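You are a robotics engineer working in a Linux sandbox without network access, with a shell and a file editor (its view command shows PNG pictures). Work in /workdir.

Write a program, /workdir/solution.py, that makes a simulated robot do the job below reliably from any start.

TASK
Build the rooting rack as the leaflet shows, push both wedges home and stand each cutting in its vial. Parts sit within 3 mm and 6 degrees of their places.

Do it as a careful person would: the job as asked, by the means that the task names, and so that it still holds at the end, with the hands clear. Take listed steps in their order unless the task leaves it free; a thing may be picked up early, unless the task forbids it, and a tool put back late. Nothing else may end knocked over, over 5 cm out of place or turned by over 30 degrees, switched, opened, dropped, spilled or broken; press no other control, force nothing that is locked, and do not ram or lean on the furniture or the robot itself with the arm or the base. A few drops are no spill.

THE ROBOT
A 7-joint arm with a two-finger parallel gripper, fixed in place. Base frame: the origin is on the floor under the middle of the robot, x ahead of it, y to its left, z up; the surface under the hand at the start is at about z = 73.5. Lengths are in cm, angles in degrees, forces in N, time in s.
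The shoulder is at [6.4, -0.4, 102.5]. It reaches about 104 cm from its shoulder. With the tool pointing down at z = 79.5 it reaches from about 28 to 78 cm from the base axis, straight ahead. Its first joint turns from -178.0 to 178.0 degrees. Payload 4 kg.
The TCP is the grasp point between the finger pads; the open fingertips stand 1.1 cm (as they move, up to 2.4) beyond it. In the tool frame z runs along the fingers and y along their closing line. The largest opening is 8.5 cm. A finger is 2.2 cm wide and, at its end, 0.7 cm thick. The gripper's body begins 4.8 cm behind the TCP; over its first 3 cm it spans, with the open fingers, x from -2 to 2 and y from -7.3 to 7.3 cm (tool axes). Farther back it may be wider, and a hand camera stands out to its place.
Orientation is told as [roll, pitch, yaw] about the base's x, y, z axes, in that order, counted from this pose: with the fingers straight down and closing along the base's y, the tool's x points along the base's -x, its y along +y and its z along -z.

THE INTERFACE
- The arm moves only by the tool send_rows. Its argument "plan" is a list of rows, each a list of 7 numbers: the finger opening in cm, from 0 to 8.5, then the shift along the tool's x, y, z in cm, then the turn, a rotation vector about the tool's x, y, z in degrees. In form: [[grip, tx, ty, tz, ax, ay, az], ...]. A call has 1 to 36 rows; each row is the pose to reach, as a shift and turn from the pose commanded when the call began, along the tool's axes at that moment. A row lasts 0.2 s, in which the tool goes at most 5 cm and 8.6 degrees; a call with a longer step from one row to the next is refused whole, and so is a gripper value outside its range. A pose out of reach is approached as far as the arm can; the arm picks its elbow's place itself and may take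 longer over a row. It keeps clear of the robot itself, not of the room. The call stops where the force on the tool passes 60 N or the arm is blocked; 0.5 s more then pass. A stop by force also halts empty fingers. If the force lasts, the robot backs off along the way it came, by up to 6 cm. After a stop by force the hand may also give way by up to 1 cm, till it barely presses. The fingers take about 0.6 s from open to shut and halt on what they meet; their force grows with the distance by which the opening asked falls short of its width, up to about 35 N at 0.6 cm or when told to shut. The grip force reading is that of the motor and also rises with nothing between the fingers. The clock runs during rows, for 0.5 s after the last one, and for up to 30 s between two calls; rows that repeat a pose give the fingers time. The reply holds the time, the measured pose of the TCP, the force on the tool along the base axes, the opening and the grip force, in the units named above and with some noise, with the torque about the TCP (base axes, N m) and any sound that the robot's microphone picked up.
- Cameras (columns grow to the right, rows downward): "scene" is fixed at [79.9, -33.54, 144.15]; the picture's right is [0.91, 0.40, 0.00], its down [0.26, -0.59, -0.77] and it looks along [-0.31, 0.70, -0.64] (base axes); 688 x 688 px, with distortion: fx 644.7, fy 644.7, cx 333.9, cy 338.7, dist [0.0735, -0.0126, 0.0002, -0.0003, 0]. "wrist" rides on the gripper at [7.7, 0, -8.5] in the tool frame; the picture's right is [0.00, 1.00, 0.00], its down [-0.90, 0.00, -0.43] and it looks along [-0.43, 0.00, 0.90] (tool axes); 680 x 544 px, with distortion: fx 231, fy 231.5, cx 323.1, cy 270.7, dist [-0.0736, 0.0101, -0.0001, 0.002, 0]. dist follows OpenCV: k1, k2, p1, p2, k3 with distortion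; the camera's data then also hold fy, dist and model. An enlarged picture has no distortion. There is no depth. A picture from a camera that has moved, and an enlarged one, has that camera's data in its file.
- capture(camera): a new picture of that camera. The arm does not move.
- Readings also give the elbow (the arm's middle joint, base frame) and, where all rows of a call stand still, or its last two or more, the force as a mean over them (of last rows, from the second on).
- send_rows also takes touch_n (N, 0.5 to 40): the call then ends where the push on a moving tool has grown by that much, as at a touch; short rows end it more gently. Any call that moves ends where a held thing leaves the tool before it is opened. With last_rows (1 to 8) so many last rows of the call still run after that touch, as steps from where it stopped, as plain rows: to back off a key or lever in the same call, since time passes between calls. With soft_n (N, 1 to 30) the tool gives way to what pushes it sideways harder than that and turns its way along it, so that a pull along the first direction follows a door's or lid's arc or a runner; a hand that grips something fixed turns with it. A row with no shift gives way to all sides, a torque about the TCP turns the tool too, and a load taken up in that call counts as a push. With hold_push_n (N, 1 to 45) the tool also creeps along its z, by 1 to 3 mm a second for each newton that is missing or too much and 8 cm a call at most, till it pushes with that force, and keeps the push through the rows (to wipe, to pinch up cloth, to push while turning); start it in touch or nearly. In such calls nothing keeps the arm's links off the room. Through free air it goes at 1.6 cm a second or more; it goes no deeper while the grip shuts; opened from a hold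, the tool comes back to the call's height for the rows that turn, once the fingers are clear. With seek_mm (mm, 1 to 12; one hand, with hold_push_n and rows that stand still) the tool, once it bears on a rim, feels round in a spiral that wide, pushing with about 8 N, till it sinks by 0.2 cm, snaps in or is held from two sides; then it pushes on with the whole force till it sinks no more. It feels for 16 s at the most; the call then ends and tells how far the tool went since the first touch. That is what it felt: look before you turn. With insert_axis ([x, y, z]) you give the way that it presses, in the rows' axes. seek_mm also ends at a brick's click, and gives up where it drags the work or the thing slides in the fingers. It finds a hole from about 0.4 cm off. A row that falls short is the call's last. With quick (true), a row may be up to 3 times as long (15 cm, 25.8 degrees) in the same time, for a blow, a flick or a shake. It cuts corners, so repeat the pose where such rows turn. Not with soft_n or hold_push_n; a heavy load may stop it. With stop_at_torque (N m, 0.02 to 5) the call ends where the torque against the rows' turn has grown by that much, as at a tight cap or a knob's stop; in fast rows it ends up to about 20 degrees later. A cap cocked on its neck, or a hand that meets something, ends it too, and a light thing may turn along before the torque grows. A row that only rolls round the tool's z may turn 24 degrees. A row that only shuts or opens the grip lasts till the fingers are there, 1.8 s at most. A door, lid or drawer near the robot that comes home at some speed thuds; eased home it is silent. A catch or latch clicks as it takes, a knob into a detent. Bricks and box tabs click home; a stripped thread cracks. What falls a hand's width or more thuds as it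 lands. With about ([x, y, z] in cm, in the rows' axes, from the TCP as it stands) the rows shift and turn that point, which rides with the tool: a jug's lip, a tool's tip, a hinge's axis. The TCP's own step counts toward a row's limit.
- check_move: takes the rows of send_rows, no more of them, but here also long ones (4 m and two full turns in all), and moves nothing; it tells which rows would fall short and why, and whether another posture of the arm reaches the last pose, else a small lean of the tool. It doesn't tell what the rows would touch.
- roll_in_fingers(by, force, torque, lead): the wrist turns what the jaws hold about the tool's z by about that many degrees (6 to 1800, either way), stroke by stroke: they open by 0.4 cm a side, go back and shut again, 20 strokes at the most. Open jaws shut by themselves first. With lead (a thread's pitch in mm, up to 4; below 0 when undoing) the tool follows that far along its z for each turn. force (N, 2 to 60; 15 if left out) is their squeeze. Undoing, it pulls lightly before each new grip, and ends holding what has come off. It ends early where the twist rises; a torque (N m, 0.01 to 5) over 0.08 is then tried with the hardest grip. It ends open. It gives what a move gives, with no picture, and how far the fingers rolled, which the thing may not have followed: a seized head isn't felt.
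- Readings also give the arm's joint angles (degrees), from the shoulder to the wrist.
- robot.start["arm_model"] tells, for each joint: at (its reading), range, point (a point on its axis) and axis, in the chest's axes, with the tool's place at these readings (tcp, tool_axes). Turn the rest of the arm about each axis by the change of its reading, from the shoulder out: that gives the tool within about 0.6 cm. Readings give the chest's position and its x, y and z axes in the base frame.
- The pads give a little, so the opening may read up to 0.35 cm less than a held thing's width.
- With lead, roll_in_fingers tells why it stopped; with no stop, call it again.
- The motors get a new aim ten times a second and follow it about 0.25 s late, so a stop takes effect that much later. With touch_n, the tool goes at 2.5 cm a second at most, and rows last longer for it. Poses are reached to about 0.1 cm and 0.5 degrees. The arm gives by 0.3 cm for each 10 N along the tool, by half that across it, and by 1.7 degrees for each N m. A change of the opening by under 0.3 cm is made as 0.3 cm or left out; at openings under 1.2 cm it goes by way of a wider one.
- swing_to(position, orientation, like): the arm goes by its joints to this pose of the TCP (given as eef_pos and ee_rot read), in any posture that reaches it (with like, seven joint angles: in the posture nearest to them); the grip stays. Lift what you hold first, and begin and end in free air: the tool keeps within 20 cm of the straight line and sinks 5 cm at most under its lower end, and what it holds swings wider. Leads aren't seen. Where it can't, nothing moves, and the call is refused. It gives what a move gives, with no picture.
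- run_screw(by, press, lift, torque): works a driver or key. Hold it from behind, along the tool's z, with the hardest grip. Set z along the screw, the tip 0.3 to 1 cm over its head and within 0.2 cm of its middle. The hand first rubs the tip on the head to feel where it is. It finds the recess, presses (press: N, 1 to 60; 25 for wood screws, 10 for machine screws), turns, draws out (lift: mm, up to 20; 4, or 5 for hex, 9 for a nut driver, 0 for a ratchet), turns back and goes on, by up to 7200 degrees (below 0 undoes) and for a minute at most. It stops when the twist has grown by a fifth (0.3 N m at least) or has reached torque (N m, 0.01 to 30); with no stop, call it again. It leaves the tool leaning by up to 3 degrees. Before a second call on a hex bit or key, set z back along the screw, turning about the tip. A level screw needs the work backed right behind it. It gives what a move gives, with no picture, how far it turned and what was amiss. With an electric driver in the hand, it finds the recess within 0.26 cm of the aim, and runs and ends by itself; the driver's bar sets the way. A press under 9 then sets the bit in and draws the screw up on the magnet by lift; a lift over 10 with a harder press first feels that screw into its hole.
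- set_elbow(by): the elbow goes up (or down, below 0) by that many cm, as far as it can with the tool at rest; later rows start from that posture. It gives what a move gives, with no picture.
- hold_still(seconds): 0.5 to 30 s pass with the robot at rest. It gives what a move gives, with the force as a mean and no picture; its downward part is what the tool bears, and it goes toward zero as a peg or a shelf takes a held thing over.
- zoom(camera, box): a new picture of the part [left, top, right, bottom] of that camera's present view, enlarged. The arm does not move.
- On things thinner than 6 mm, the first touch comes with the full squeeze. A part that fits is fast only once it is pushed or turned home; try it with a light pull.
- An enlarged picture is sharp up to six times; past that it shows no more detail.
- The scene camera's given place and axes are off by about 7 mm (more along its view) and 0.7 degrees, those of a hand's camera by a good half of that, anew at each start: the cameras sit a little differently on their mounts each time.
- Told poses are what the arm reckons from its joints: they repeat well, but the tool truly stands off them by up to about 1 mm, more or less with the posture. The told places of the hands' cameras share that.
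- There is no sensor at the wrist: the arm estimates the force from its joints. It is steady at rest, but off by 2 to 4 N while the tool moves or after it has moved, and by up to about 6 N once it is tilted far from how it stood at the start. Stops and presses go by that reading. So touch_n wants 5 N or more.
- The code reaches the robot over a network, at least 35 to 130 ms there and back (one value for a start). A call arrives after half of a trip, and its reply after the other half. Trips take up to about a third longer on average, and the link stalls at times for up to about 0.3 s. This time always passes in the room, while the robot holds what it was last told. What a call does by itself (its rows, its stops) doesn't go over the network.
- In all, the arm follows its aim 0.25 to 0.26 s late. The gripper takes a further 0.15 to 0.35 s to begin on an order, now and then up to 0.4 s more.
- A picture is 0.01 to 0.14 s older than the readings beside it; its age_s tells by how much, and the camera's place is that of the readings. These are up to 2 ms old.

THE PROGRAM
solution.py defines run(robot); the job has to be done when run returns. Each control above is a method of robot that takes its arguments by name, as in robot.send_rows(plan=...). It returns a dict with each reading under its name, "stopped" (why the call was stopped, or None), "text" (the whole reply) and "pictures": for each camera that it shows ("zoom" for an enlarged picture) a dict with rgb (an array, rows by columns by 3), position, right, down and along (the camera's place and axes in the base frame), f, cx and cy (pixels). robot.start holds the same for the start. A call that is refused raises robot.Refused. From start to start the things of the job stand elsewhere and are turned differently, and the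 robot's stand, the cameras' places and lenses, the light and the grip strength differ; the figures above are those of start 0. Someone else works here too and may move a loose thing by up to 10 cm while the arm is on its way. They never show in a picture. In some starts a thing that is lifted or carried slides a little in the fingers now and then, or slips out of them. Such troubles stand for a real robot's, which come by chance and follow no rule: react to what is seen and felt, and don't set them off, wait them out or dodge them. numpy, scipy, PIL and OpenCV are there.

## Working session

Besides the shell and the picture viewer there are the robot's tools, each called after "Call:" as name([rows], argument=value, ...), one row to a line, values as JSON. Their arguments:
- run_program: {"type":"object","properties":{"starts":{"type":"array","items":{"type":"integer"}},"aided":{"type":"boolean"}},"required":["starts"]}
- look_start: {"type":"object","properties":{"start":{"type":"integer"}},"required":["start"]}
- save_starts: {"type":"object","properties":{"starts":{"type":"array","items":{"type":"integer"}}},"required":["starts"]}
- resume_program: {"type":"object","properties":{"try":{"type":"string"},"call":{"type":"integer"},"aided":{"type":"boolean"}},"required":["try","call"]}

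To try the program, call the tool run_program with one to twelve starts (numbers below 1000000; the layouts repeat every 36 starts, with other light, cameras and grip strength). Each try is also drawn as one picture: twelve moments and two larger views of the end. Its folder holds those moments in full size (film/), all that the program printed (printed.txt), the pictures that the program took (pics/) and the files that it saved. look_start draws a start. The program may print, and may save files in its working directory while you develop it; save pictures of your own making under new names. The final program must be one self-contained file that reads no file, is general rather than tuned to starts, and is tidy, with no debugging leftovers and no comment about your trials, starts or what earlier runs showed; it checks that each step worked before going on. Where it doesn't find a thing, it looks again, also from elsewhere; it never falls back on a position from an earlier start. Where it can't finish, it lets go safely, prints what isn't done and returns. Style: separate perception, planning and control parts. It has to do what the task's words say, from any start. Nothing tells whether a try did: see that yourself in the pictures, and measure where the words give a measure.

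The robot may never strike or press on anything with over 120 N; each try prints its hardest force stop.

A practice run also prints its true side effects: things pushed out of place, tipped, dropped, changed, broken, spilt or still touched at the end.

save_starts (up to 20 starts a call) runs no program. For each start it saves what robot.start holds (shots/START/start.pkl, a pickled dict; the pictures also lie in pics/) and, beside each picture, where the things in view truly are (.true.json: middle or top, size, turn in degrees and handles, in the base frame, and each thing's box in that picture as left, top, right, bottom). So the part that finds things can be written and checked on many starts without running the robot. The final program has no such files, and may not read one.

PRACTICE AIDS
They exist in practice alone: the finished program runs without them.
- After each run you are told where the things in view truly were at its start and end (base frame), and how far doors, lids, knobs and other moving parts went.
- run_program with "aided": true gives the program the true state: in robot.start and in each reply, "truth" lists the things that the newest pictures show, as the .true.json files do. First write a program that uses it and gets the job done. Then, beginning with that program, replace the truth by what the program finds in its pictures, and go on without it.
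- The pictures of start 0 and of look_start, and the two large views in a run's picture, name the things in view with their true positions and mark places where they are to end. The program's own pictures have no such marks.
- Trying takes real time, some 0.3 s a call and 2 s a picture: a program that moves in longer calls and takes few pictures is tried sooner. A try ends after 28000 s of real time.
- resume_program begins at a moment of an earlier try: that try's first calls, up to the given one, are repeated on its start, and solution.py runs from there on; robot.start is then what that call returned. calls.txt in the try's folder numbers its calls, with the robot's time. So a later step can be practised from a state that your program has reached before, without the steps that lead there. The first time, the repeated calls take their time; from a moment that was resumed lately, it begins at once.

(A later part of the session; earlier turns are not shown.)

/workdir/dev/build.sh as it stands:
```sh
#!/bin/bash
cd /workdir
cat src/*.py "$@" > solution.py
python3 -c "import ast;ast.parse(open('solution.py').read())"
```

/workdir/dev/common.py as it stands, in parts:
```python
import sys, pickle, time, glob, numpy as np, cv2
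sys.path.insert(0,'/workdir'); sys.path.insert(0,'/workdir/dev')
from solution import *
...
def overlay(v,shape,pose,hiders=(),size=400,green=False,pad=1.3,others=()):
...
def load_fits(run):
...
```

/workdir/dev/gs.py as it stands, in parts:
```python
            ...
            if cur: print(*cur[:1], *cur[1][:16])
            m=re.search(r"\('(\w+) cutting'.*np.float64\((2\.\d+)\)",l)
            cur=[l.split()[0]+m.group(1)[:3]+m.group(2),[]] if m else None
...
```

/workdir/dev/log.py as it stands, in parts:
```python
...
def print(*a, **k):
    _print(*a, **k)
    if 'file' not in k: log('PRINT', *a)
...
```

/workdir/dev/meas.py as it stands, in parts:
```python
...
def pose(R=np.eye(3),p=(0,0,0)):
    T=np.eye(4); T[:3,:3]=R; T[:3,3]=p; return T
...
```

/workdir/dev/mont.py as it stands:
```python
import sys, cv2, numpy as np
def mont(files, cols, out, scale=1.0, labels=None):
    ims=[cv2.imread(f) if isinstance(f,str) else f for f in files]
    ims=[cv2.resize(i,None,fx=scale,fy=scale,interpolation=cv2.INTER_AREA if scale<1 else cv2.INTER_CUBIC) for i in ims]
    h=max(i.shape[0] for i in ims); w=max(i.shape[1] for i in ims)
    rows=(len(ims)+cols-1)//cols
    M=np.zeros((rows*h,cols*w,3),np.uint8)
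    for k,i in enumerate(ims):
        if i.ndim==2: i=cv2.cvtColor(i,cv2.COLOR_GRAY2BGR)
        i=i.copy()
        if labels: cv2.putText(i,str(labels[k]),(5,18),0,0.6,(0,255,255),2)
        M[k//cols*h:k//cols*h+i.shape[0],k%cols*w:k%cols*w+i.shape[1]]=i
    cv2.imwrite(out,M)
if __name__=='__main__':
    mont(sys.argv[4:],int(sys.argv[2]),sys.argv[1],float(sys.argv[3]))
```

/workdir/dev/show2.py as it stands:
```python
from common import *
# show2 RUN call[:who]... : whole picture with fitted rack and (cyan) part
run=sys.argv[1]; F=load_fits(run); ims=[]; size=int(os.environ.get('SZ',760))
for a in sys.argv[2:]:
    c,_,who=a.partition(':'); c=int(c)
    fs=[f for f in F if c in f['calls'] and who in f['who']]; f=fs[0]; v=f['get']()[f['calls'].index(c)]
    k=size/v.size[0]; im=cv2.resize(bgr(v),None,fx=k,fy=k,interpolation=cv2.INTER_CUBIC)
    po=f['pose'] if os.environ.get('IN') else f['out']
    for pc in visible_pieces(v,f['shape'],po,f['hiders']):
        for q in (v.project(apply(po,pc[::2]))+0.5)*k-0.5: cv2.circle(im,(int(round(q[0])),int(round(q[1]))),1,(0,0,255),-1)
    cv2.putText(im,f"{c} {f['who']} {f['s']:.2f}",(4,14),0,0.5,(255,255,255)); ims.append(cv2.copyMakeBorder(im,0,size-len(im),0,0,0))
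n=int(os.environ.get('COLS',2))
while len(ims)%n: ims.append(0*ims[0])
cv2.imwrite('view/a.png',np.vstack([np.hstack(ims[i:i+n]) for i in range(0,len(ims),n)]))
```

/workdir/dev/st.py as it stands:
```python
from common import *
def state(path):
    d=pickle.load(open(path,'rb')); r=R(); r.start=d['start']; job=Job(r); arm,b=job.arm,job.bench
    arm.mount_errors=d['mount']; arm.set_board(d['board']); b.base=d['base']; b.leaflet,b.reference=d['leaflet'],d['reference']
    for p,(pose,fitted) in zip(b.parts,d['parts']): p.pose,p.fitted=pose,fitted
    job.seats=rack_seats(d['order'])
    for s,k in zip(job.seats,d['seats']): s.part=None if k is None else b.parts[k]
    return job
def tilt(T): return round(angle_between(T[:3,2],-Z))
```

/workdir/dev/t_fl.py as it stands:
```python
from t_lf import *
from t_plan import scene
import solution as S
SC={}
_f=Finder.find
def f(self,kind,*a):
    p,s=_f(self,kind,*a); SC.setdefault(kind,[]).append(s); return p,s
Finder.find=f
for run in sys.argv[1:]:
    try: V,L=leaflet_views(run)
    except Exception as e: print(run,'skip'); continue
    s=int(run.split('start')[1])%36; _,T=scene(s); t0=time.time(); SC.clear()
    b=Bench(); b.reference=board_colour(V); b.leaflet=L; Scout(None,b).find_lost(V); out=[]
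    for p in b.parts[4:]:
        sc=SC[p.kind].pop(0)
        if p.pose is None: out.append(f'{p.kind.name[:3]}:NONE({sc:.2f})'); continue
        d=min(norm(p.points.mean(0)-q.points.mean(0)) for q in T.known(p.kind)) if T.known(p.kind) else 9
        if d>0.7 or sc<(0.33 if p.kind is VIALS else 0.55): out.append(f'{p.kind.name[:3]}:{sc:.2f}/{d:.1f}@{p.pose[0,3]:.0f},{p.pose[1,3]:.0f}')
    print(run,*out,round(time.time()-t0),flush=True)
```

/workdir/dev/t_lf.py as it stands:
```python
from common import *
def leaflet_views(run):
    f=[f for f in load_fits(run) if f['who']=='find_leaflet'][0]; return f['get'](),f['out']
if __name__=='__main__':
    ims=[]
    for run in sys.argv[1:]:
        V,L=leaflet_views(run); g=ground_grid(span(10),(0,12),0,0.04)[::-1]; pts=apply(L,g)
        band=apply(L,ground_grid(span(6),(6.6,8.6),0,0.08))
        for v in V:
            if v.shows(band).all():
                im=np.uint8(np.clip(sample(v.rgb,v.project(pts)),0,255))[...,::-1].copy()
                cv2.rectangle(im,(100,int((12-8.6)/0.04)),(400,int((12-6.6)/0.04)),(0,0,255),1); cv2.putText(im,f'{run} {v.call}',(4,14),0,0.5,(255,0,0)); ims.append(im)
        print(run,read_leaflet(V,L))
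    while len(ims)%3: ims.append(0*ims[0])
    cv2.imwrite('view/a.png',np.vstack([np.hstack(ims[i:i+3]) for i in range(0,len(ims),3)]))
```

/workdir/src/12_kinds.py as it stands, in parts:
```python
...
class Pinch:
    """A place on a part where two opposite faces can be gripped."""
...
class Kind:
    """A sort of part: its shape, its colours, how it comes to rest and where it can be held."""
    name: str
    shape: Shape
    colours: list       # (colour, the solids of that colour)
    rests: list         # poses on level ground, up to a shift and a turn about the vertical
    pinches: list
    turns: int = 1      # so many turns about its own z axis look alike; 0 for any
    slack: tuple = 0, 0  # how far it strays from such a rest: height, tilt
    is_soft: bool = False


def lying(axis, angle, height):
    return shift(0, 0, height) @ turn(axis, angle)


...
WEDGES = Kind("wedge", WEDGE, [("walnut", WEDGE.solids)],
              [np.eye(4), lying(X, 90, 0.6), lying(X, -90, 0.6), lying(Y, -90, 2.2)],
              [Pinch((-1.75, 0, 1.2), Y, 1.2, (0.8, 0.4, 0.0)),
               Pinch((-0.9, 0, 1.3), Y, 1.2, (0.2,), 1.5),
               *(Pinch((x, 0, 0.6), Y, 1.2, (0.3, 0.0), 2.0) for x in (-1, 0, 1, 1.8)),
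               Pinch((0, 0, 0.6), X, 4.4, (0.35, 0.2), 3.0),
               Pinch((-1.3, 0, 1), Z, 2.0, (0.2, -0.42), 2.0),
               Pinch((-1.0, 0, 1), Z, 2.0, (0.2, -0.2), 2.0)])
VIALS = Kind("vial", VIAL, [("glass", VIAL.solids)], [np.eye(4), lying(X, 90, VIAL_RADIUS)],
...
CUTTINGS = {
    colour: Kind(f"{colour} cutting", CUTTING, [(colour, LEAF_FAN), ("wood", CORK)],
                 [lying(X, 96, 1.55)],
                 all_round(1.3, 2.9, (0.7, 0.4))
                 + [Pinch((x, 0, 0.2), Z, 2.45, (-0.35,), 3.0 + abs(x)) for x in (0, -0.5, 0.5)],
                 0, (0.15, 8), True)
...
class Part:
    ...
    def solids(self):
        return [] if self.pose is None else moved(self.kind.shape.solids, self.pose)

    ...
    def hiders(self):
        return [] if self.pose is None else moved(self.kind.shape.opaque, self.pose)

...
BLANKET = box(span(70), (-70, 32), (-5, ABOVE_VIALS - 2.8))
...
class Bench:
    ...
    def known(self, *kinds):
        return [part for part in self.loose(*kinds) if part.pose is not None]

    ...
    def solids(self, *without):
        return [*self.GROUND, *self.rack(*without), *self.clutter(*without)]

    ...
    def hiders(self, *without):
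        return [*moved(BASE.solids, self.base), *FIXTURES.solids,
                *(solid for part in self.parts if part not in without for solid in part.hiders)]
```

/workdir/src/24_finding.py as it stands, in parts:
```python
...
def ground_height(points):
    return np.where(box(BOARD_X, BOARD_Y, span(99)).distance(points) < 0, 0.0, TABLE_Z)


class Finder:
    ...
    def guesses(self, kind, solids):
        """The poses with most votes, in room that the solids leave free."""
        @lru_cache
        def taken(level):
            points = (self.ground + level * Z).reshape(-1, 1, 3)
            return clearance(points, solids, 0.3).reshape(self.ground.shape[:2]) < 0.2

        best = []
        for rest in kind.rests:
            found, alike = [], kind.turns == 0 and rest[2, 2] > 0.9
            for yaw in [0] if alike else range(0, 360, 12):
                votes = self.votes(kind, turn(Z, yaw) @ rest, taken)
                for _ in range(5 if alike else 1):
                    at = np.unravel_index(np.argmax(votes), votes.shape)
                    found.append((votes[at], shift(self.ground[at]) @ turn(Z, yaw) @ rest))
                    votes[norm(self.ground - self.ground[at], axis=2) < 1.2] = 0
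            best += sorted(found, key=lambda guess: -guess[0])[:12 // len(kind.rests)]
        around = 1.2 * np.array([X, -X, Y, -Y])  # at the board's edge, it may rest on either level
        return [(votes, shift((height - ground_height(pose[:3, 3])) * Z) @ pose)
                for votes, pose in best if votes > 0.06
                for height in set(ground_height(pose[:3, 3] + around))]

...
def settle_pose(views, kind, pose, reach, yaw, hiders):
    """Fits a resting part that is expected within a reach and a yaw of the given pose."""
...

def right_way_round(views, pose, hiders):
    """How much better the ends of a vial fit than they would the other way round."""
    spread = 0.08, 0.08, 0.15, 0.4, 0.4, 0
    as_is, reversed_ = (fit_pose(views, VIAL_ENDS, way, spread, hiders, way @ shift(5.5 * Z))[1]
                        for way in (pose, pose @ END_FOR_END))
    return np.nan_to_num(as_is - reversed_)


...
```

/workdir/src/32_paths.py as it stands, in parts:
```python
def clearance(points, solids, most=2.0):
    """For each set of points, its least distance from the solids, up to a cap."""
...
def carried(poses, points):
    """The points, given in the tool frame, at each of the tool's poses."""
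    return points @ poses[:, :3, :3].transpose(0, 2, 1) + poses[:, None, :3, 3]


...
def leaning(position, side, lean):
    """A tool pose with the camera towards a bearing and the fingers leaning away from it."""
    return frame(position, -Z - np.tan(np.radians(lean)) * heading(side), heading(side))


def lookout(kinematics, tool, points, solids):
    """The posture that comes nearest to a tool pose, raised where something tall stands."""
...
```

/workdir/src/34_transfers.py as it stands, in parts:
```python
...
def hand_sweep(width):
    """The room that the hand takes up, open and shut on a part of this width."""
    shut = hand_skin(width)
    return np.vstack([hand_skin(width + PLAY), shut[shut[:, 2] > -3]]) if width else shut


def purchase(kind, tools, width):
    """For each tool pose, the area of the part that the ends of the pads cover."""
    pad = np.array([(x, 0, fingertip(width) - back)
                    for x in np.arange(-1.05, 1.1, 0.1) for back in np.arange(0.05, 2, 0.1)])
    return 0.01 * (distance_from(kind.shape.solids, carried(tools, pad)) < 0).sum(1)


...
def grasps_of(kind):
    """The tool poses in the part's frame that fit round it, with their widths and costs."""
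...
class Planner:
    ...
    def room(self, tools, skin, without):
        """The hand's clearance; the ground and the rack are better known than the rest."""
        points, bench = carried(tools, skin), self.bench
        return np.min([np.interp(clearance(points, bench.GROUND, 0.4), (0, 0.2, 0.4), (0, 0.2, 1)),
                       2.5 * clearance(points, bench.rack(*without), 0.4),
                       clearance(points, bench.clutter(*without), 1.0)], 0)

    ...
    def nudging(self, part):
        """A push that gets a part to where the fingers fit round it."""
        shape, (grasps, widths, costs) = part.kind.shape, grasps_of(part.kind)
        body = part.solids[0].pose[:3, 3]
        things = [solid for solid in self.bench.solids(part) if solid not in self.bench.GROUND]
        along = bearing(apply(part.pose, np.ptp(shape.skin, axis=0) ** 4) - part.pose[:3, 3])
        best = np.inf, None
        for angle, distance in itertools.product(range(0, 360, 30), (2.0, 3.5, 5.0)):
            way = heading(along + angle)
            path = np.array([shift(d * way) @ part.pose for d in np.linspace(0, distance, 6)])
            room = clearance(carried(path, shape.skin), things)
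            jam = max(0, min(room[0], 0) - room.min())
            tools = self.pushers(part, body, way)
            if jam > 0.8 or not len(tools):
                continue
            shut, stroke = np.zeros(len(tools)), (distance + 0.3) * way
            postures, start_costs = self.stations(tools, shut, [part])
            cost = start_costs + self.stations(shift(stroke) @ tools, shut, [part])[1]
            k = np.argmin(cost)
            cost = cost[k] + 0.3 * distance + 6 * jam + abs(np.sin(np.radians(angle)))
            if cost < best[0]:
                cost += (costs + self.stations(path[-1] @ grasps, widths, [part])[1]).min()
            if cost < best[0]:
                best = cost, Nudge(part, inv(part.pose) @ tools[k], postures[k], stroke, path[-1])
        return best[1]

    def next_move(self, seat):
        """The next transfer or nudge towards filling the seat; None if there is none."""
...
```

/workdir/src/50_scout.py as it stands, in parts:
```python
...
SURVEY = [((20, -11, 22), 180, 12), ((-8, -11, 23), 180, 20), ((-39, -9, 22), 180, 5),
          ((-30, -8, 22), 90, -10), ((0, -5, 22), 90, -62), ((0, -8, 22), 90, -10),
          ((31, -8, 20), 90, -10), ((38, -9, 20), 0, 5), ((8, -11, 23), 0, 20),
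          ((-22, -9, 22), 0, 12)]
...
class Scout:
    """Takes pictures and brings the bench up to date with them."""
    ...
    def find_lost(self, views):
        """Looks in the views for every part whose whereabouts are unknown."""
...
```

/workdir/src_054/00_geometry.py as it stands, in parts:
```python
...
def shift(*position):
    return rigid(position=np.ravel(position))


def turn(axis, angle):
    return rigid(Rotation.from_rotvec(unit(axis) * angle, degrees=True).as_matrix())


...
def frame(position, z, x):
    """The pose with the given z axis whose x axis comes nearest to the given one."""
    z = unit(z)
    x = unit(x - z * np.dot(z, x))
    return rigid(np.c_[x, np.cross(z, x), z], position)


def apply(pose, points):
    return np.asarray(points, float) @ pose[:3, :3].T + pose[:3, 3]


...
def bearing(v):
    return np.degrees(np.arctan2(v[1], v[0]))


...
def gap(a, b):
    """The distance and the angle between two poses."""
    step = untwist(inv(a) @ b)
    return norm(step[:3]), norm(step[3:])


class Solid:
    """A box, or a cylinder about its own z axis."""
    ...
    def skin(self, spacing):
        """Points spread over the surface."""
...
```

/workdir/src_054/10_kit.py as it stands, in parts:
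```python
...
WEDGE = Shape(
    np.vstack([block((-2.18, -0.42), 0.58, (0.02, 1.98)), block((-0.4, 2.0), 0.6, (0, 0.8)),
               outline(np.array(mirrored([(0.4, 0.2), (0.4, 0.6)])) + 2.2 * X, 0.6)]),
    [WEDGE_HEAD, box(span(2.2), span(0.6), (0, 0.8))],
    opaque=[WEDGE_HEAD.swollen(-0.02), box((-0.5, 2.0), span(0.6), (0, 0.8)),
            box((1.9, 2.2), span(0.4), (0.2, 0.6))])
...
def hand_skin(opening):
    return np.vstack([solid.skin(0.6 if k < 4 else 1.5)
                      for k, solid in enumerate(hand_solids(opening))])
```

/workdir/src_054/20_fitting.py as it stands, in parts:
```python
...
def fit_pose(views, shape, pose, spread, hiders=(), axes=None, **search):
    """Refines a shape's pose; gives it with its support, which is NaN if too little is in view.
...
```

View /workdir/view/a.png

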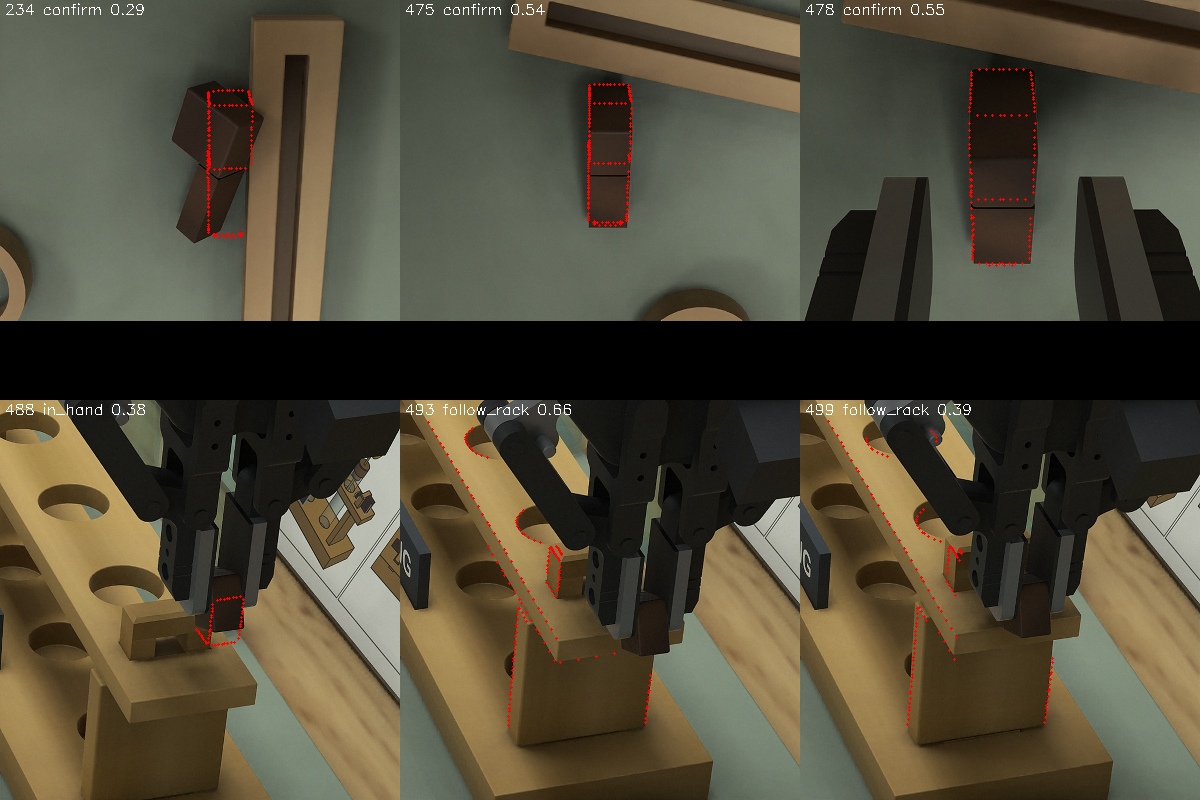

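```bash
cd /workdir && grep "PLAN\|PRINT\|heard\|SEATED" runs/055_start872/log.txt | sed 's/array//g; s/np.float64//g; s/  */ /g' | cut -c1-150 | head -24; python3 - <<'E'
import re
last=None
for l in open('runs/055_start872/log.txt'):
    if 'fit follow_rack' in l:
        v=[float(x) for x in re.findall(r'\[([^\]]*)\]',l)[1].split()]
        if max(abs(v[0]),abs(v[1]))>0.2: print(re.sub(' +',' ',l.strip())[:120])
E
grep "PLAN\|PRINT\|heard\|SEATED" runs/055_start810/log.txt | sed 's/array//g; s/np.float64//g; s/  */ /g' | cut -c1-150 | grep -B3 -A4 "does not sit"
```

```text
#26 PLAN left cheek ('cheek', ([-22.5 , 1.5 , 1.36]), '>', ([-13.8, 0. , 2. ]), True, (1.2), 0, 0, (0.1))
#59 SEATED left cheek [0.05 0.06]
#60 PLAN nudge green cutting [21.2 -3.59 1.42] [-2.26 -0.44 0. ]
#91 PLAN nudge green cutting [19.67 -3.82 1.54] [0.85 2.14 0. ]
#121 PLAN nudge green cutting [20.31 -2.16 1.51] [-2.16 0.8 0. ]
#151 PLAN nudge green cutting [18.86 -1.46 1.62] [-2.13 0.87 0. ]
#181 PLAN right cheek ('green cutting', ([17.49, -0.69, 1.64]), '>', ([16.18, -8.74, 1.55]), False, (2.45), 20, 12, (6.0))
#204 PLAN right cheek ('cheek', ([22.5 , 1.5 , 1.36]), '>', ([13.8, 0. , 2. ]), True, (1.2), 0, 0, (0.1))
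#237 SEATED right cheek [0.1 0.43]
#238 PLAN slate ('slate', ([-33.5, 2.5, 0.4]), '>', ([-1.31, -3.16, 0.8 ]), True, (0.5), 0, 0, (0.8))
#272 SEATED slate [0.02 0.06]
#273 PLAN top rail ('vial', ([ 1.59, -11.69, 0. ]), '>', ([ 28., -12., 0.]), False, (2.8), 0, 0, (0.1))
#291 PLAN top rail ('top rail', ([ 0. , -17.5, 1.2]), '>', ([-1.34, 0.34, 8. ]), True, (5.0), 0, 0, (0.2))
#303 PRINT top rail: it slipped out of the fingers
#325 PLAN top rail ('top rail', ([ -0.11, -17.76, 1.22]), '>', ([-1.34, 0.34, 8. ]), True, (5.0), 1, 0, (0.2))
#365 SEATED top rail [0.06 0.09]
#366 PLAN left wedge ('wedge', ([-40.73, -1.87, 0. ]), '>', ([-17.04, 0.21, 9. ]), True, (1.2), 10, 10, (0.8))
#400 SEATED left wedge [1.67 1.03]
#412 SEATED left wedge [0.03 0.04]
#412 PLAN right wedge ('wedge', ([8.49, 6.86, 0. ]), '>', ([ 39.74, -17.55, 0. ]), False, (4.4), 0, 0, (5.6))
#435 PLAN right wedge ('wedge', ([ 39.74, -17.55, 0. ]), '>', ([14.36, 0.47, 9. ]), True, (1.2), 0, 0, (0.2))
#469 SEATED right wedge [2.02 0.3 ]
#481 SEATED right wedge [0.01 0.02]
#493 SEATED left wedge [0.03 0.03]
#225 fit follow_rack rack [222, 223, 225] [-0.07 0.46 0. 0. 0. 0.45] s0.41 at [-0.07 0.35 0. ]
#225 fit follow_rack rack [222, 223, 225] [-1.34 0.46 0. 0. 0. 0.49] s0.90 at [-1.34 0.34 0. ]
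#463 fit follow_rack rack [460, 461, 463] [ 0.37 -0.19 0. 0. 0. 0.21] s0.42 at [-0.37 0.14 0. ]
#463 fit follow_rack rack [460, 461, 463] [ 0.37 -0.2 0. 0. 0. 0.24] s0.42 at [-0.37 0.14 0. ]
#469 fit follow_rack rack [466, 467, 469] [-0.31 0.1 0. 0. 0. -0.06] s0.54 at [ 0.31 -0.09 0. ]
#469 fit follow_rack rack [466, 467, 469] [-0.31 0.1 0. 0. 0. -0.05] s0.54 at [ 0.31 -0.09 0. ]
#347 SEATED left wedge [0.01 0.04]
#347 PLAN vial 1 ('vial', ([-24.04, -20.39, 0. ]), '>', ([-9.6, 0. , 0.8]), True, (2.8), 0, 0, (0.2))
#379 SEATED vial 1 [0.81 0.53]
#379 PRINT vial 1: the vial does not sit in its place
#380 PLAN vial 1 ('vial', ([-9.7 , -0.02, 1.6 ]), '>', ([-9.6, 0. , 0.8]), True, (2.8), 1, 0, (0.0))
#411 SEATED vial 1 [0.05 0.27]
#412 PLAN vial 2 ('vial', ([ 28., -12., 0.]), '>', ([-3.2, 0. , 0.8]), True, (2.8), 0, 0, (0.2))
#445 SEATED vial 2 [0.01 0.06]
```

```bash
cd /workdir && dev/lg 055_start872 60 203 | grep "touch_n': 6\|found\|near\|PLAN" | cut -c1-150; echo; dev/lg 055_start810 362 379 | cut -c1-140; SZ=400 COLS=3 dev/py dev/show2.py 055_start872 $(dev/lg 055_start872 60 203 | grep "fit confirm" | awk '{print substr($1,2)}' | uniq | awk 'NR%2==0' | head -5)
```

```text
#60 PLAN nudge green cutting [21.2 -3.59 1.42] [-2.26 -0.44 0. ]
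#70 send_ n8 {'touch_n': 6} t133 [21.26 -3.53 4.59] F [3.1 1.7 3.8] g 0.0 23.2 
#91 found green cutting (([19.69, -3.84, 1.45]), ([-0.89, 0.39, 0.23])) 0.42
#91 fit near CUTTING [75, 77, 79, 81] [-0.29 0.19 -0.32 -1.79 -2.53 -0. ] s0.75 at [19.67 -3.82 1.54]
#91 PLAN nudge green cutting [19.67 -3.82 1.54] [0.85 2.14 0. ]
#100 send_ n8 {'touch_n': 6} t203 [18.8 -4.29 4.46] F [2.3 0.8 0.9] g 0.0 25.9 stopped in row 8: the force on the tool changed by as much as was aske
#121 found green cutting (([20.31, -2.16, 1.51]), ([-0.9 , 0.35, 0.24])) 0.47
#121 fit near CUTTING [105, 107, 109, 111] [ 0.22 -0.02 0.01 0.88 1.2 -0. ] s0.73 at [20.31 -2.16 1.51]
#121 PLAN nudge green cutting [20.31 -2.16 1.51] [-2.16 0.8 0. ]
#130 send_ n8 {'touch_n': 6} t276 [20.39 -2.57 4.5 ] F [-0.1 0.8 0.8] g 0.0 25.6 stopped in row 8: the force on the tool changed by as much as was ask
#151 found green cutting (([18.91, -1.42, 1.43]), ([-0.89, 0.39, 0.24])) 0.34
#151 fit near CUTTING [135, 137, 139, 141] [-0.16 0.2 -0.36 -1.44 -1.77 0. ] s0.76 at [18.86 -1.46 1.62]
#151 PLAN nudge green cutting [18.86 -1.46 1.62] [-2.13 0.87 0. ]
#160 send_ n8 {'touch_n': 6} t350 [19.03 -2.55 4.46] F [0.7 1.6 0.4] g 0.0 25.8 stopped in row 7: the force on the tool changed by as much as was aske
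#181 found green cutting None 0.0
#181 fit near CUTTING [165, 167, 169, 171] [-0.2 0.13 -0.42 -0.92 5.72 -0. ] s0.75 at [17.49 -0.69 1.64]
#181 PLAN right cheek ('green cutting', ([17.49, -0.69, 1.64]), '>', ([16.18, -8.74, 1.55]), False, (2.45), 20, 12, (6.0))
#201 send_ n10 {'touch_n': 6} t435 [16.33 -9.86 4.22] F [0.6 1.6 4.6] g 2.32 0.6 

#362 send_ n2 {'touch_n': 8.0} t474 [-9.64 -0.02 21.05] F [ 0.4 -0.1 1.4] g 2.75 33.4 
#366 held VIAL [363, 364, 366] [-0.04 -0.01 -0. -0.01 -0.11 -0. ] s0.42 at [-9.64 -0.02 10.03]
#367 send_ n2 t478 [-9.64 0.02 20.28] F [1.4 1.4 0.8] g 2.75 33.8 
#368 send_ n29 {'touch_n': 6} t485 [-9.63 -0.02 12.86] F [ 0.6 0.7 -0.5] g 2.75 33.6 stopped in row 29: the force on the tool changed by as 
#369 send_ n10 {'touch_n': 6} t487 [-9.62 0.02 12.66] F [1.1 0.8 1. ] g 2.75 33.7 stopped in row 6: the force on the tool changed by as much
#373 held VIAL [370, 371, 373] [ 0.04 0.01 0.03 -0.01 -0.09 0. ] s0.48 at [-9.62 0.02 1.61]
#374 send_ n2 t490 [-9.62 0.02 12.66] F [1.3 1.1 1.1] g 3.97 0.0 
#375 send_ n4 t492 [-9.57 -0.03 15.72] F [ 2.3 -0.4 -2.3] g 3.97 0.1 
#379 fit check_seated VIAL [376, 377, 379] [ 0. -0.03 0. 0.3 0.22 -0. ] s0.26 at [-9.62 -0.02 0.8 ]
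#379 fit check_seated VIAL [376, 377, 379] [-0.06 -0.08 0.8 0.46 0.25 0. ] s0.53 at [-9.7 -0.02 1.6 ]
#379 SEATED vial 1 [0.81 0.53]
#379 PRINT vial 1: the vial does not sit in its place
```

View /workdir/view/a.png

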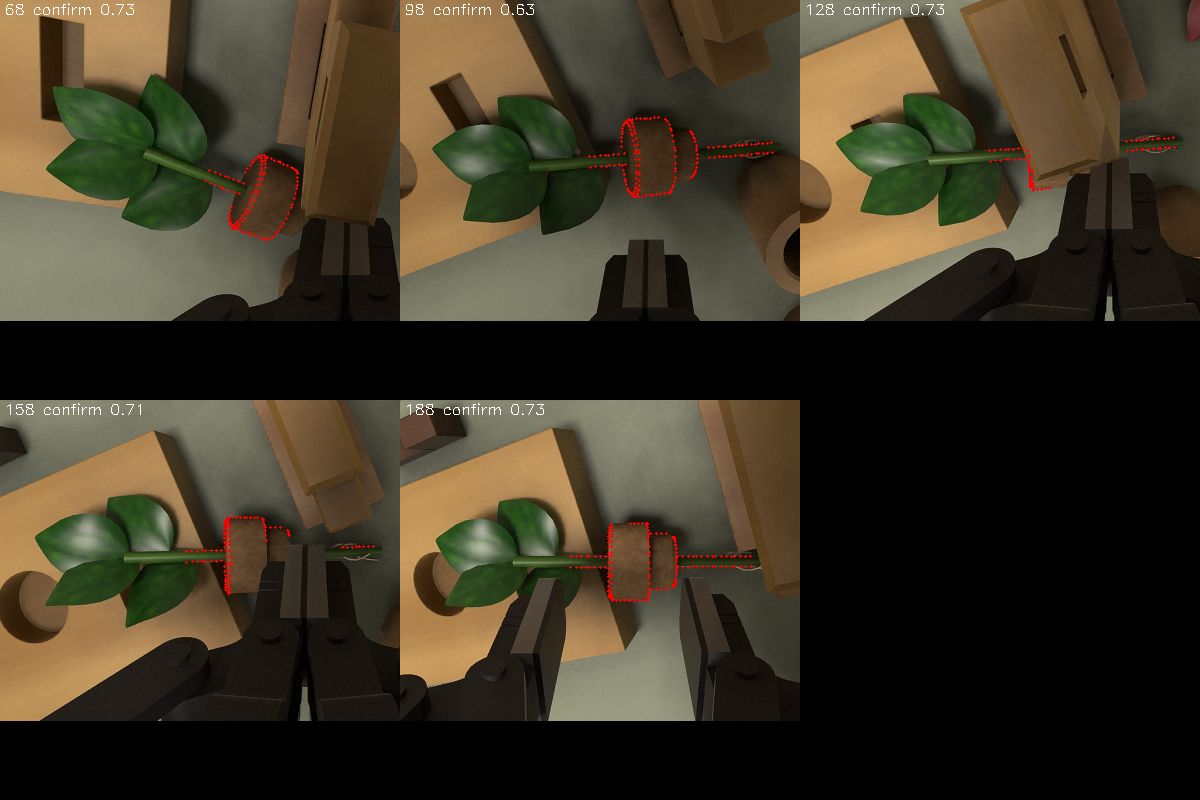

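```bash
cd /workdir && cp -r src src_055 && python3 - <<'E'
import sys; sys.path.insert(0,'/workdir/dev'); from ed import *
import numpy as np
sub('12_kinds.py','''    is_soft: bool = False
''','''    is_soft: bool = False
    tumbles: tuple = ()  # further rests that a fall may leave it in
''')
sub('12_kinds.py','''               Pinch((-1.0, 0, 1), Z, 2.0, (0.2, -0.2), 2.0)])''','''               Pinch((-1.0, 0, 1), Z, 2.0, (0.2, -0.2), 2.0)],
              tumbles=(lying(Y, 180, 2.0), lying(Y, 153.4, 1.6)))''')
sub('24_finding.py','''        for rest in kind.rests:
            found, alike''','''        for rest in (*kind.rests, *kind.tumbles):
            found, alike''')
sub('34_transfers.py','''            if jam > 0.8 or not len(tools):
                continue
''','''            if jam > 0.8 or not len(tools):
                continue
            jam += max(0, -clearance(carried(path, shape.solids[0].skin(0.5)), things).min())
''')
E
dev/build.sh; cat > dev/t_x.py <<'E'
from st import *
import t_plan2
for r in WEDGES.tumbles: p=apply(r,WEDGE.edges.reshape(-1,3)); o=np.argsort(p[:,2]); print(p[o[0]],p[p[:,0]<-1][:,2].min(),p[p[:,0]>0.5][:,2].min())
for n in (60,91,121,151):
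    j=state(f'runs/055_start872/state{n}.pkl'); arm,P,H=j.arm,j.planner,j.hand; arm.__class__=t_plan2.A2; K=arm.kinematics
    arm.q=lookout(K,leaning(*SURVEY[-1]),hand_skin(8.5),[BLANKET])
    t0=time.time(); m=P.next_move(j.seats[1])
    print(n,m and (m.part.kind.name,m.part.pose[:3,3],m.stroke if isinstance(m,Nudge) else m.goal[:3,3]),round(time.time()-t0))
E
OMP_NUM_THREADS=1 dev/py dev/t_x.py; ls runs/055_start872/state*.pkl | head -30 | xargs -n1 basename | tr '\n' ' '
```

```text
[ 0.42 -0.3   0.02] 1.1999999999937159 0.02000000000179103
[-1.43 -0.17 -0.01] -0.010841565152863275 0.017633427953713365
60 ('green cutting', array([21.2 , -3.59,  1.42]), array([-2.26, -0.44,  0.  ])) 7
state102.pkl state132.pkl state162.pkl state204.pkl state238.pkl state26.pkl state273.pkl state291.pkl state306.pkl state366.pkl state401.pkl state412.pkl state435.pkl state470.pkl state481.pkl state493.pkl state525.pkl state558.pkl state592.pkl state60.pkl state626.pkl state665.pkl state708.pkl state72.pkl state746.pkl state772.pkl state814.pkl Traceback (most recent call last):
  File "/workdir/dev/t_x.py", line 5, in <module>
    j=state(f'runs/055_start872/state{n}.pkl'); arm,P,H=j.arm,j.planner,j.hand; arm.__class__=t_plan2.A2; K=arm.kinematics
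  File "/workdir/dev/st.py", line 3, in state
    d=pickle.load(open(path,'rb')); r=R(); r.start=d['start']; job=Job(r); arm,b=job.arm,job.bench
                  ~~~~^^^^^^^^^^^
FileNotFoundError: [Errno 2] No such file or directory: 'runs/055_start872/state91.pkl'
```

```bash
cd /workdir && cat > dev/t_x.py <<'E'
from st import *
import t_plan2
for c,ax in (((21.2,-3.59,1.42),(-.92,.33,.21)),((19.67,-3.82,1.54),(-.89,.39,.2)),((20.31,-2.16,1.51),(-.9,.35,.24)),((18.86,-1.46,1.62),(-.89,.39,.22))):
    j=state(f'runs/055_start872/state60.pkl'); arm,P,H=j.arm,j.planner,j.hand; arm.__class__=t_plan2.A2; K=arm.kinematics
    arm.q=lookout(K,leaning(*SURVEY[-1]),hand_skin(8.5),[BLANKET])
    g=j.bench.known(CUTTINGS['green'])[0]; g.pose=frame(c,np.array(ax),Z)
    for k in range(3):
        t0=time.time(); m=P.next_move(j.seats[1])
        print(c,m and (m.part.kind.name,m.part.pose[:3,3],m.stroke if isinstance(m,Nudge) else (m.goal[:3,3],m.width,round(m.cost,1))),round(time.time()-t0))
        if not isinstance(m,Nudge): break
        m.part.pose=m.goal
    G,W,C=grasps_of(g.kind); g.pose=frame(c,np.array(ax),Z)
    rm=np.array([P.room((g.pose@G[W==w]),hand_sweep(w),[g]).max() for w in sorted(set(W))]); print('room',rm)
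E
OMP_NUM_THREADS=1 dev/py dev/t_x.py; grep -h "PLAN nudge" runs/05[1-5]*/log.txt | wc -l; grep -c "PLAN nudge" runs/05[1-5]*/log.txt | grep -v ":0" | sed 's/runs.//; s/.log.txt//' | tr '\n' ' '
```

```text
(21.2, -3.59, 1.42) ('green cutting', array([21.2 , -3.59,  1.42]), array([-2.26, -0.4 ,  0.  ])) 7
(21.2, -3.59, 1.42) ('green cutting', array([19.23, -3.94,  1.42]), array([-1.8 , -4.98,  0.  ])) 7
(21.2, -3.59, 1.42) ('cheek', array([22.5 ,  1.5 ,  1.36]), (array([13.8,  0. ,  2. ]), np.float64(1.2), np.float64(0.1))) 0
room [-0.59  0.03]
(19.67, -3.82, 1.54) ('green cutting', array([19.67, -3.82,  1.54]), array([ 0.25, -2.29,  0.  ])) 6
(19.67, -3.82, 1.54) ('green cutting', array([19.89, -5.81,  1.54]), array([ 0.25, -2.29,  0.  ])) 6
(19.67, -3.82, 1.54) ('cheek', array([22.5 ,  1.5 ,  1.36]), (array([13.8,  0. ,  2. ]), np.float64(1.2), np.float64(0.1))) 0
room [-0.57  0.11]
(20.31, -2.16, 1.51) ('green cutting', array([20.31, -2.16,  1.51]), array([ 0.57, -3.76,  0.  ])) 6
(20.31, -2.16, 1.51) ('green cutting', array([20.83, -5.62,  1.51]), array([-1.93, -4.94,  0.  ])) 6
(20.31, -2.16, 1.51) ('cheek', array([22.5 ,  1.5 ,  1.36]), (array([13.8,  0. ,  2. ]), np.float64(1.2), np.float64(0.1))) 0
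room [-0.58  0.28]
(18.86, -1.46, 1.62) ('green cutting', array([18.86, -1.46,  1.62]), array([ 0.41, -3.78,  0.  ])) 6
(18.86, -1.46, 1.62) ('green cutting', array([19.24, -4.94,  1.62]), array([ 0.25, -2.29,  0.  ])) 7
(18.86, -1.46, 1.62) ('cheek', array([22.5 ,  1.5 ,  1.36]), (array([13.8,  0. ,  2. ]), np.float64(1.2), np.float64(0.1))) 0
room [-0.67 -0.07]
21
051_start18:2 051_start8:2 054_start110:1 054_start474:1 055_start474:8 055_start510:1 055_start810:2 055_start872:4 
```

```bash
cd /workdir && cat > dev/t_x.py <<'E'
from st import *
F=load_fits('055_start474'); j=state('runs/055_start474/state330.pkl'); b=j.bench
w=b.known(WEDGES)[0]; w.pose=None
for f in F:
    if f['who']=='near' and f['calls'][0] in (214,238,334,354,374,394,455):
        V=f['get'](); w.pose=None; w.hints=(); Scout(None,b).find_lost(V)
        print(f['calls'][:2],w.pose[:3,3],w.pose[:3,2],w.pose[:3,0],fit_pose(V,WEDGE,w.pose,(0.01,0.01,0,0,0,0),b.hiders(w))[1])
import t_plan2
arm,P=j.arm,j.planner; arm.__class__=t_plan2.A2; K=arm.kinematics
arm.q=lookout(K,leaning(*SURVEY[-1]),hand_skin(8.5),[BLANKET])
for k in range(5):
    t0=time.time(); m=P.next_move(j.seats[5]); g=m.grasp
    print(m.part.pose[:3,3],'>',m.goal[:3,3],m.width,tilt(m.part.pose@g),tilt(m.goal@g),round(m.cost,1),'purchase',purchase(WEDGES,g[None],m.width),round(time.time()-t0))
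    m.part.pose=m.goal
    if m.seat: break
E
python3 - <<'E'
s=open('/workdir/dev/t_fl.py').read()
s=s.replace("        if d>0.7 or","        if p.kind is WEDGES and abs(p.pose[2,2]-1)>0.01: out.append(f'wz{p.pose[2,2]:.1f}')\n        if d>0.7 or")
open('/workdir/dev/t_fl.py','w').write(s)
E
export OMP_NUM_THREADS=1; (dev/py dev/t_fl.py $(ls runs | grep "^05[34]") > /tmp/fl1.txt 2>&1 &); dev/py dev/t_x.py; dev/py dev/t_fl.py $(ls runs | grep "^055"); cat /tmp/fl1.txt
```

```text
[214, 216] [ 20.53 -10.29   0.  ] [0. 0. 1.] [ 0.55 -0.84  0.  ] 0.8187934307584248
[238, 240] [ 20.51 -10.27   0.  ] [0. 0. 1.] [ 0.54 -0.84  0.  ] 0.7981781345105335
[334, 336] [-34.41   0.29   1.6 ] [-0.43  0.13 -0.89] [ 0.86 -0.26 -0.45] 0.5229906119148718
[354, 356] [-34.65   0.41   0.  ] [0. 0. 1.] [ 0.96 -0.29  0.  ] 0.5353319574414173
[374, 376] [-34.47   0.71   1.6 ] [-0.45  0.02 -0.89] [ 0.89 -0.04 -0.45] 0.5152257966981558
[394, 396] [-34.35   0.3    1.6 ] [-0.43  0.13 -0.89] [ 0.86 -0.26 -0.45] 0.5003424827599114
[455, 457] [-35.35  -1.94   1.6 ] [-0.09  0.44 -0.89] [ 0.19 -0.87 -0.45] 0.7410327198736267
[-35.35  -1.94   1.6 ] > [-39.68 -13.45   2.2 ] 1.2 67 50 8.7 purchase [1.53] 17
[-39.68 -13.45   2.2 ] > [15.7  0.   9. ] 1.2 50 40 5.2 purchase [1.22] 0
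055_start474 wz0.0 wed:0.73/0.7@-36,10 21
055_start510 wz0.0 wed:0.67/0.7@-36,10 19
055_start562 23
055_start601 wed:0.54/0.1@-9,9 20
055_start631 19
055_start649 pur:0.66/1.8@28,-17 18
055_start693 18
055_start720 20
055_start777 red:0.68/1.9@18,-14 20
055_start810 26
055_start841 23
055_start872 gre:0.54/2.0@21,-4 21
053_start0 19
053_start1 pur:0.69/1.8@28,-17 18
053_start15 gre:0.57/1.9@18,-8 19
053_start19 19
053_start23 red:0.71/1.9@18,-12 19
053_start24 19
053_start25 wz-0.9 wed:0.50/0.6@-39,-5 22
053_start9 19
054_start110 25
054_start147 20
054_start184 21
054_start221 20
054_start24 20
054_start259 20
```

```bash
cd /workdir && python3 - <<'E'
import sys; sys.path.insert(0,'/workdir/dev'); from ed import *
sub('24_finding.py','''def right_way_round(views, pose, hiders):''','''def other_rests(kind, pose):
    """The poses that can be mistaken for this one from afar: any rest, at the same place."""
    middle, level_axis = kind.shape.skin.mean(0), pose[:3, np.argmin(np.abs(pose[2, :3]))]
    place = apply(pose, middle) * (1, 1, 0)
    for rest, yaw in itertools.product((*kind.rests, *kind.tumbles), range(0, 360, 90)):
        turned = turn(Z, bearing(level_axis) + yaw) @ rest
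        yield shift(place + ground_height(place) * Z - apply(turned, middle) * (1, 1, 0)) @ turned


def right_way_round(views, pose, hiders):''')
E
dev/build.sh; cat > dev/t_rv.py <<'E'
from common import *
for run in sys.argv[1:]:
    F=load_fits(run); seen=set(); out=[]
    for f in F:
        if f['who']=='confirm' and f['shape'] in ('WEDGE',WEDGE) and f['calls'][0] not in seen:
            seen.add(f['calls'][0]); G=[g for g in F if g['who']=='confirm' and g['calls']==f['calls']]; g=max(G,key=lambda g:np.nan_to_num(g['s']))
            V=f['get'](); H=f['hiders'] if isinstance(f['hiders'][0],Solid) else [Solid(*h) for h in f['hiders']]; t0=time.time()
            R_=[settle_pose(V,WEDGES,p,0.5,6,H) for p in other_rests(WEDGES,g['out'])]
            riv=[r for r in R_ if gap(r[0],g['out'])[1]>20]; b=max(riv,key=lambda r:np.nan_to_num(r[1]))
            back=max(np.nan_to_num(settle_pose(V,WEDGES,p,0.5,6,H)[1]) for p in other_rests(WEDGES,b[0]) if gap(p,g['out'])[1]<40) if any(gap(p,g['out'])[1]<40 for p in other_rests(WEDGES,b[0])) else 0
            out.append(f"{f['calls'][0]}:{g['s']:.2f}/{b[1]:.2f}/{back:.2f}"+('!' if b[1]>g['s'] else ''))
    print(run,*out,round(time.time()-t0,1),flush=True)
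E
export OMP_NUM_THREADS=1; tail -6 /tmp/fl1.txt; (dev/py dev/t_rv.py $(ls runs | grep "^054" | grep -v 474) 051_start22 051_start19 > /tmp/fl1.txt 2>&1 &); dev/py dev/t_rv.py $(ls runs | grep "^055"); sleep 20; cat /tmp/fl1.txt
```

```text
054_start147 20
054_start184 21
054_start221 20
054_start24 20
054_start259 20
054_start298 20
Traceback (most recent call last):
  File "/workdir/dev/t_rv.py", line 5, in <module>
    if f['who']=='confirm' and f['shape'] in ('WEDGE',WEDGE) and f['calls'][0] not in seen:
                               ^^^^^^^^^^^^^^^^^^^^^^^^^^^^^
  File "<string>", line 15, in __eq__
ValueError: operands could not be bro054_start335 via:0.32/0.1@-15,-8 via:0.32/0.0@-36,-3 35Traceback (most recent call last):
  File "/workdir/dev/t_rv.py", line 5, in <module>
    if f['who']=='confirm' and f['shape'] in ('WEDGE',WEDGE) and f['calls'][0] not in seen:
                               ^^^^^^^^^^^^^^^^^^^^^^^^^^^^^
  File "<string>", line 15, in __eq__
ValueError: operands could not be broadcast together with shapes (64,7,3) (170,7,3) 
```

```bash
cd /workdir && pkill -f t_fl.py; sed -i "s/f\['shape'\] in ('WEDGE',WEDGE)/f['shape'] is WEDGE/" dev/t_rv.py; export OMP_NUM_THREADS=1; (dev/py dev/t_rv.py $(ls runs | grep "^054" | grep -v 474) 051_start22 051_start19 > /tmp/fl2.txt 2>&1 &); timeout 540 dev/py dev/t_rv.py $(ls runs | grep "^055"); cat /tmp/fl2.txt
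```

```text
055_start474 176:0.71/0.49/0.71 179:0.72/0.46/0.72 198:0.75/0.52/0.73 201:0.67/0.45/0.64 233:0.32/0.38/0.44! 257:0.77/0.51/0.76 260:0.62/0.45/0.65 287:0.61/0.58/0.61 290:0.58/0.47/0.58 413:0.35/0.45/0.44! 416:0.37/0.77/0.41! 422:0.42/0.36/0.28 425:0.34/0.50/0.42! 431:0.36/0.41/0.36! 434:0.27/0.43/0.33! 439:0.47/0.49/0.47! 444:0.43/0.43/0.41! 447:0.41/0.33/0.39 474:0.56/0.73/0.56! 477:0.55/0.72/0.55! 528:0.62/0.46/0.65 531:0.62/0.54/0.78 558:0.71/0.51/0.73 561:0.65/0.43/0.61 587:0.73/0.52/0.75 590:0.65/0.41/0.61 610:0.71/0.47/0.68 613:0.72/0.50/0.69 637:0.63/0.49/0.62 640:0.74/0.61/0.73 0.3
055_start510 176:0.70/0.53/0.70 179:0.69/0.45/0.69 198:0.73/0.45/0.74 201:0.73/0.46/0.73 222:0.75/0.67/0.71 225:0.70/0.68/0.66 270:0.77/0.52/0.77 273:0.62/0.48/0.59 300:0.66/0.63/0.68 303:0.64/0.52/0.64 0.3
055_start562 315:0.61/0.62/0.64! 318:0.68/0.60/0.68 361:0.64/0.41/0.64 364:0.63/0.38/0.63 382:0.75/0.70/0.74 385:0.69/0.62/0.70 0.3
055_start601 197:0.64/0.64/0.64 200:0.61/0.55/0.62 243:0.68/0.69/0.67! 246:0.57/0.49/0.56 0.3
055_start631 174:0.69/0.66/0.69 177:0.63/0.50/0.63 220:0.62/0.58/0.62 223:0.61/0.50/0.60 0.3
055_start649 182:0.71/0.67/0.67 185:0.65/0.61/0.63 229:0.75/0.45/0.74 232:0.62/0.39/0.62 250:0.67/0.63/0.67 253:0.67/0.58/0.68 0.3
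055_start693 199:0.64/0.63/0.64 202:0.59/0.51/0.62 246:0.64/0.58/0.61 249:0.67/0.52/0.66 268:0.67/0.61/0.67 271:0.68/0.60/0.68 0.3
055_start720 194:0.62/0.57/0.63 197:0.57/0.41/0.57 239:0.56/0.57/0.56! 242:0.55/0.45/0.54 0.3
055_start777 194:0.69/0.66/0.68 197:0.63/0.50/0.62 240:0.62/0.59/0.63 243:0.54/0.52/0.57 0.3
055_start810 247:0.72/0.68/0.71 250:0.64/0.60/0.64 294:0.68/0.63/0.68 297:0.57/0.54/0.57 0.3
055_start841 194:0.74/0.63/0.74 197:0.71/0.57/0.71 240:0.72/0.66/0.72 243:0.61/0.52/0.61 0.4
055_start872 370:0.63/0.64/0.63! 373:0.70/0.60/0.70 416:0.68/0.45/0.68 419:0.66/0.42/0.66 438:0.73/0.68/0.74 441:0.65/0.62/0.64 0.3
054_start110 229:0.71/0.70/0.76 232:0.71/0.57/0.73 276:0.65/0.62/0.65 279:0.65/0.49/0.66 0.4
054_start147 175:0.70/0.64/0.67 178:0.67/0.60/0.67 221:0.71/0.61/0.71 224:0.63/0.55/0.63 0.3
054_start184 173:0.74/0.73/0.74 176:0.65/0.57/0.63 220:0.75/0.46/0.74 223:0.60/0.35/0.60 242:0.69/0.64/0.66 245:0.60/0.50/0.59 0.4
054_start221 175:0.66/0.65/0.66 178:0.66/0.53/0.67 222:0.58/0.61/0.58! 225:0.55/0.44/0.53 0.3
054_start24 175:0.72/0.65/0.71 178:0.66/0.58/0.66 221:0.69/0.66/0.69 224:0.63/0.50/0.63 0.3
054_start259 181:0.75/0.74/0.75 184:0.75/0.58/0.75 227:0.71/0.70/0.72 230:0.60/0.52/0.59 0.3
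054_start298 174:0.59/0.58/0.59 177:0.59/0.43/0.59 221:0.70/0.64/0.70 224:0.68/0.47/0.67 0.4
054_start335 175:0.59/0.59/0.59 178:0.66/0.49/0.66 222:0.58/0.38/0.57 225:0.48/0.29/0.48 243:0.64/0.59/0.64 246:0.63/0.47/0.62 0.4
054_start372 197:0.68/0.62/0.68 200:0.52/0.49/0.52 243:0.64/0.65/0.62! 246:0.71/0.67/0.66 0.3
054_start416 174:0.71/0.70/0.70 177:0.35/0.30/0.28 221:0.64/0.63/0.63 224:0.61/0.52/0.61 0.3
054_start453 194:0.68/0.69/0.69! 197:0.63/0.49/0.62 241:0.65/0.60/0.67 244:0.33/0.39/0.18! 269:0.61/0.65/0.59! 272:0.59/0.47/0.59 0.3
051_start22 219:0.49/0.49/0.50! 243:0.64/0.39/0.64 246:0.62/0.34/0.61 274:0.55/0.58/0.65! 277:0.57/0.53/0.60 295:0.66/0.67/0.65! 298:0.58/0.46/0.57 341:0.36/0.71/0.36! 365:0.36/0.58/0.39! 368:0.29/0.56/0.27! 395:0.71/0.68/0.70 398:0.69/0.61/0.68 0.3
051_start19 180:0.69/0.67/0.69 183:0.62/0.52/0.62 226:0.61/0.59/0.61 229:0.34/0.56/0.18! 234:0.07/0.15/0.12! 258:0.71/0.70/0.71 261:0.65/0.59/0.65 355:0.52/0.49/0.46 358:0.58/0.61/0.70! 403:0.61/0.59/0.60 406:0.50/0.42/0.51 436:0.52/0.69/0.52! 441:0.54/0.65/0.54! 444:0.57/0.64/0.56! 0.3
```

```bash
cd /workdir && cat > dev/t_x.py <<'E'
from common import *
ims=[]
for run,cs in (('051_start19',(229,436,441,444)),('051_start22',(341,365)),('054_start416',(177,)),('054_start453',(244,))):
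    F=load_fits(run)
    for c in cs:
        G=[g for g in F if g['who']=='confirm' and g['calls'][0]==c]; g=max(G,key=lambda g:np.nan_to_num(g['s'])); V=g['get'](); H=g['hiders']
        b=max([r for r in (settle_pose(V,WEDGES,p,0.5,6,H) for p in other_rests(WEDGES,g['out'])) if gap(r[0],g['out'])[1]>20],key=lambda r:np.nan_to_num(r[1]))
        im=overlay(V[1],WEDGE,g['out'],H,size=340,pad=1.7,others=[(WEDGE,b[0])]); cv2.putText(im,f"{run[4:]} {c} {g['s']:.2f}/{b[1]:.2f}",(4,14),0,0.5,(255,255,255)); ims.append(im)
cv2.imwrite('view/a.png',np.vstack([np.hstack(ims[:4]),np.hstack(ims[4:])]))
E
dev/py dev/t_x.py
```

```text
(no output)
```

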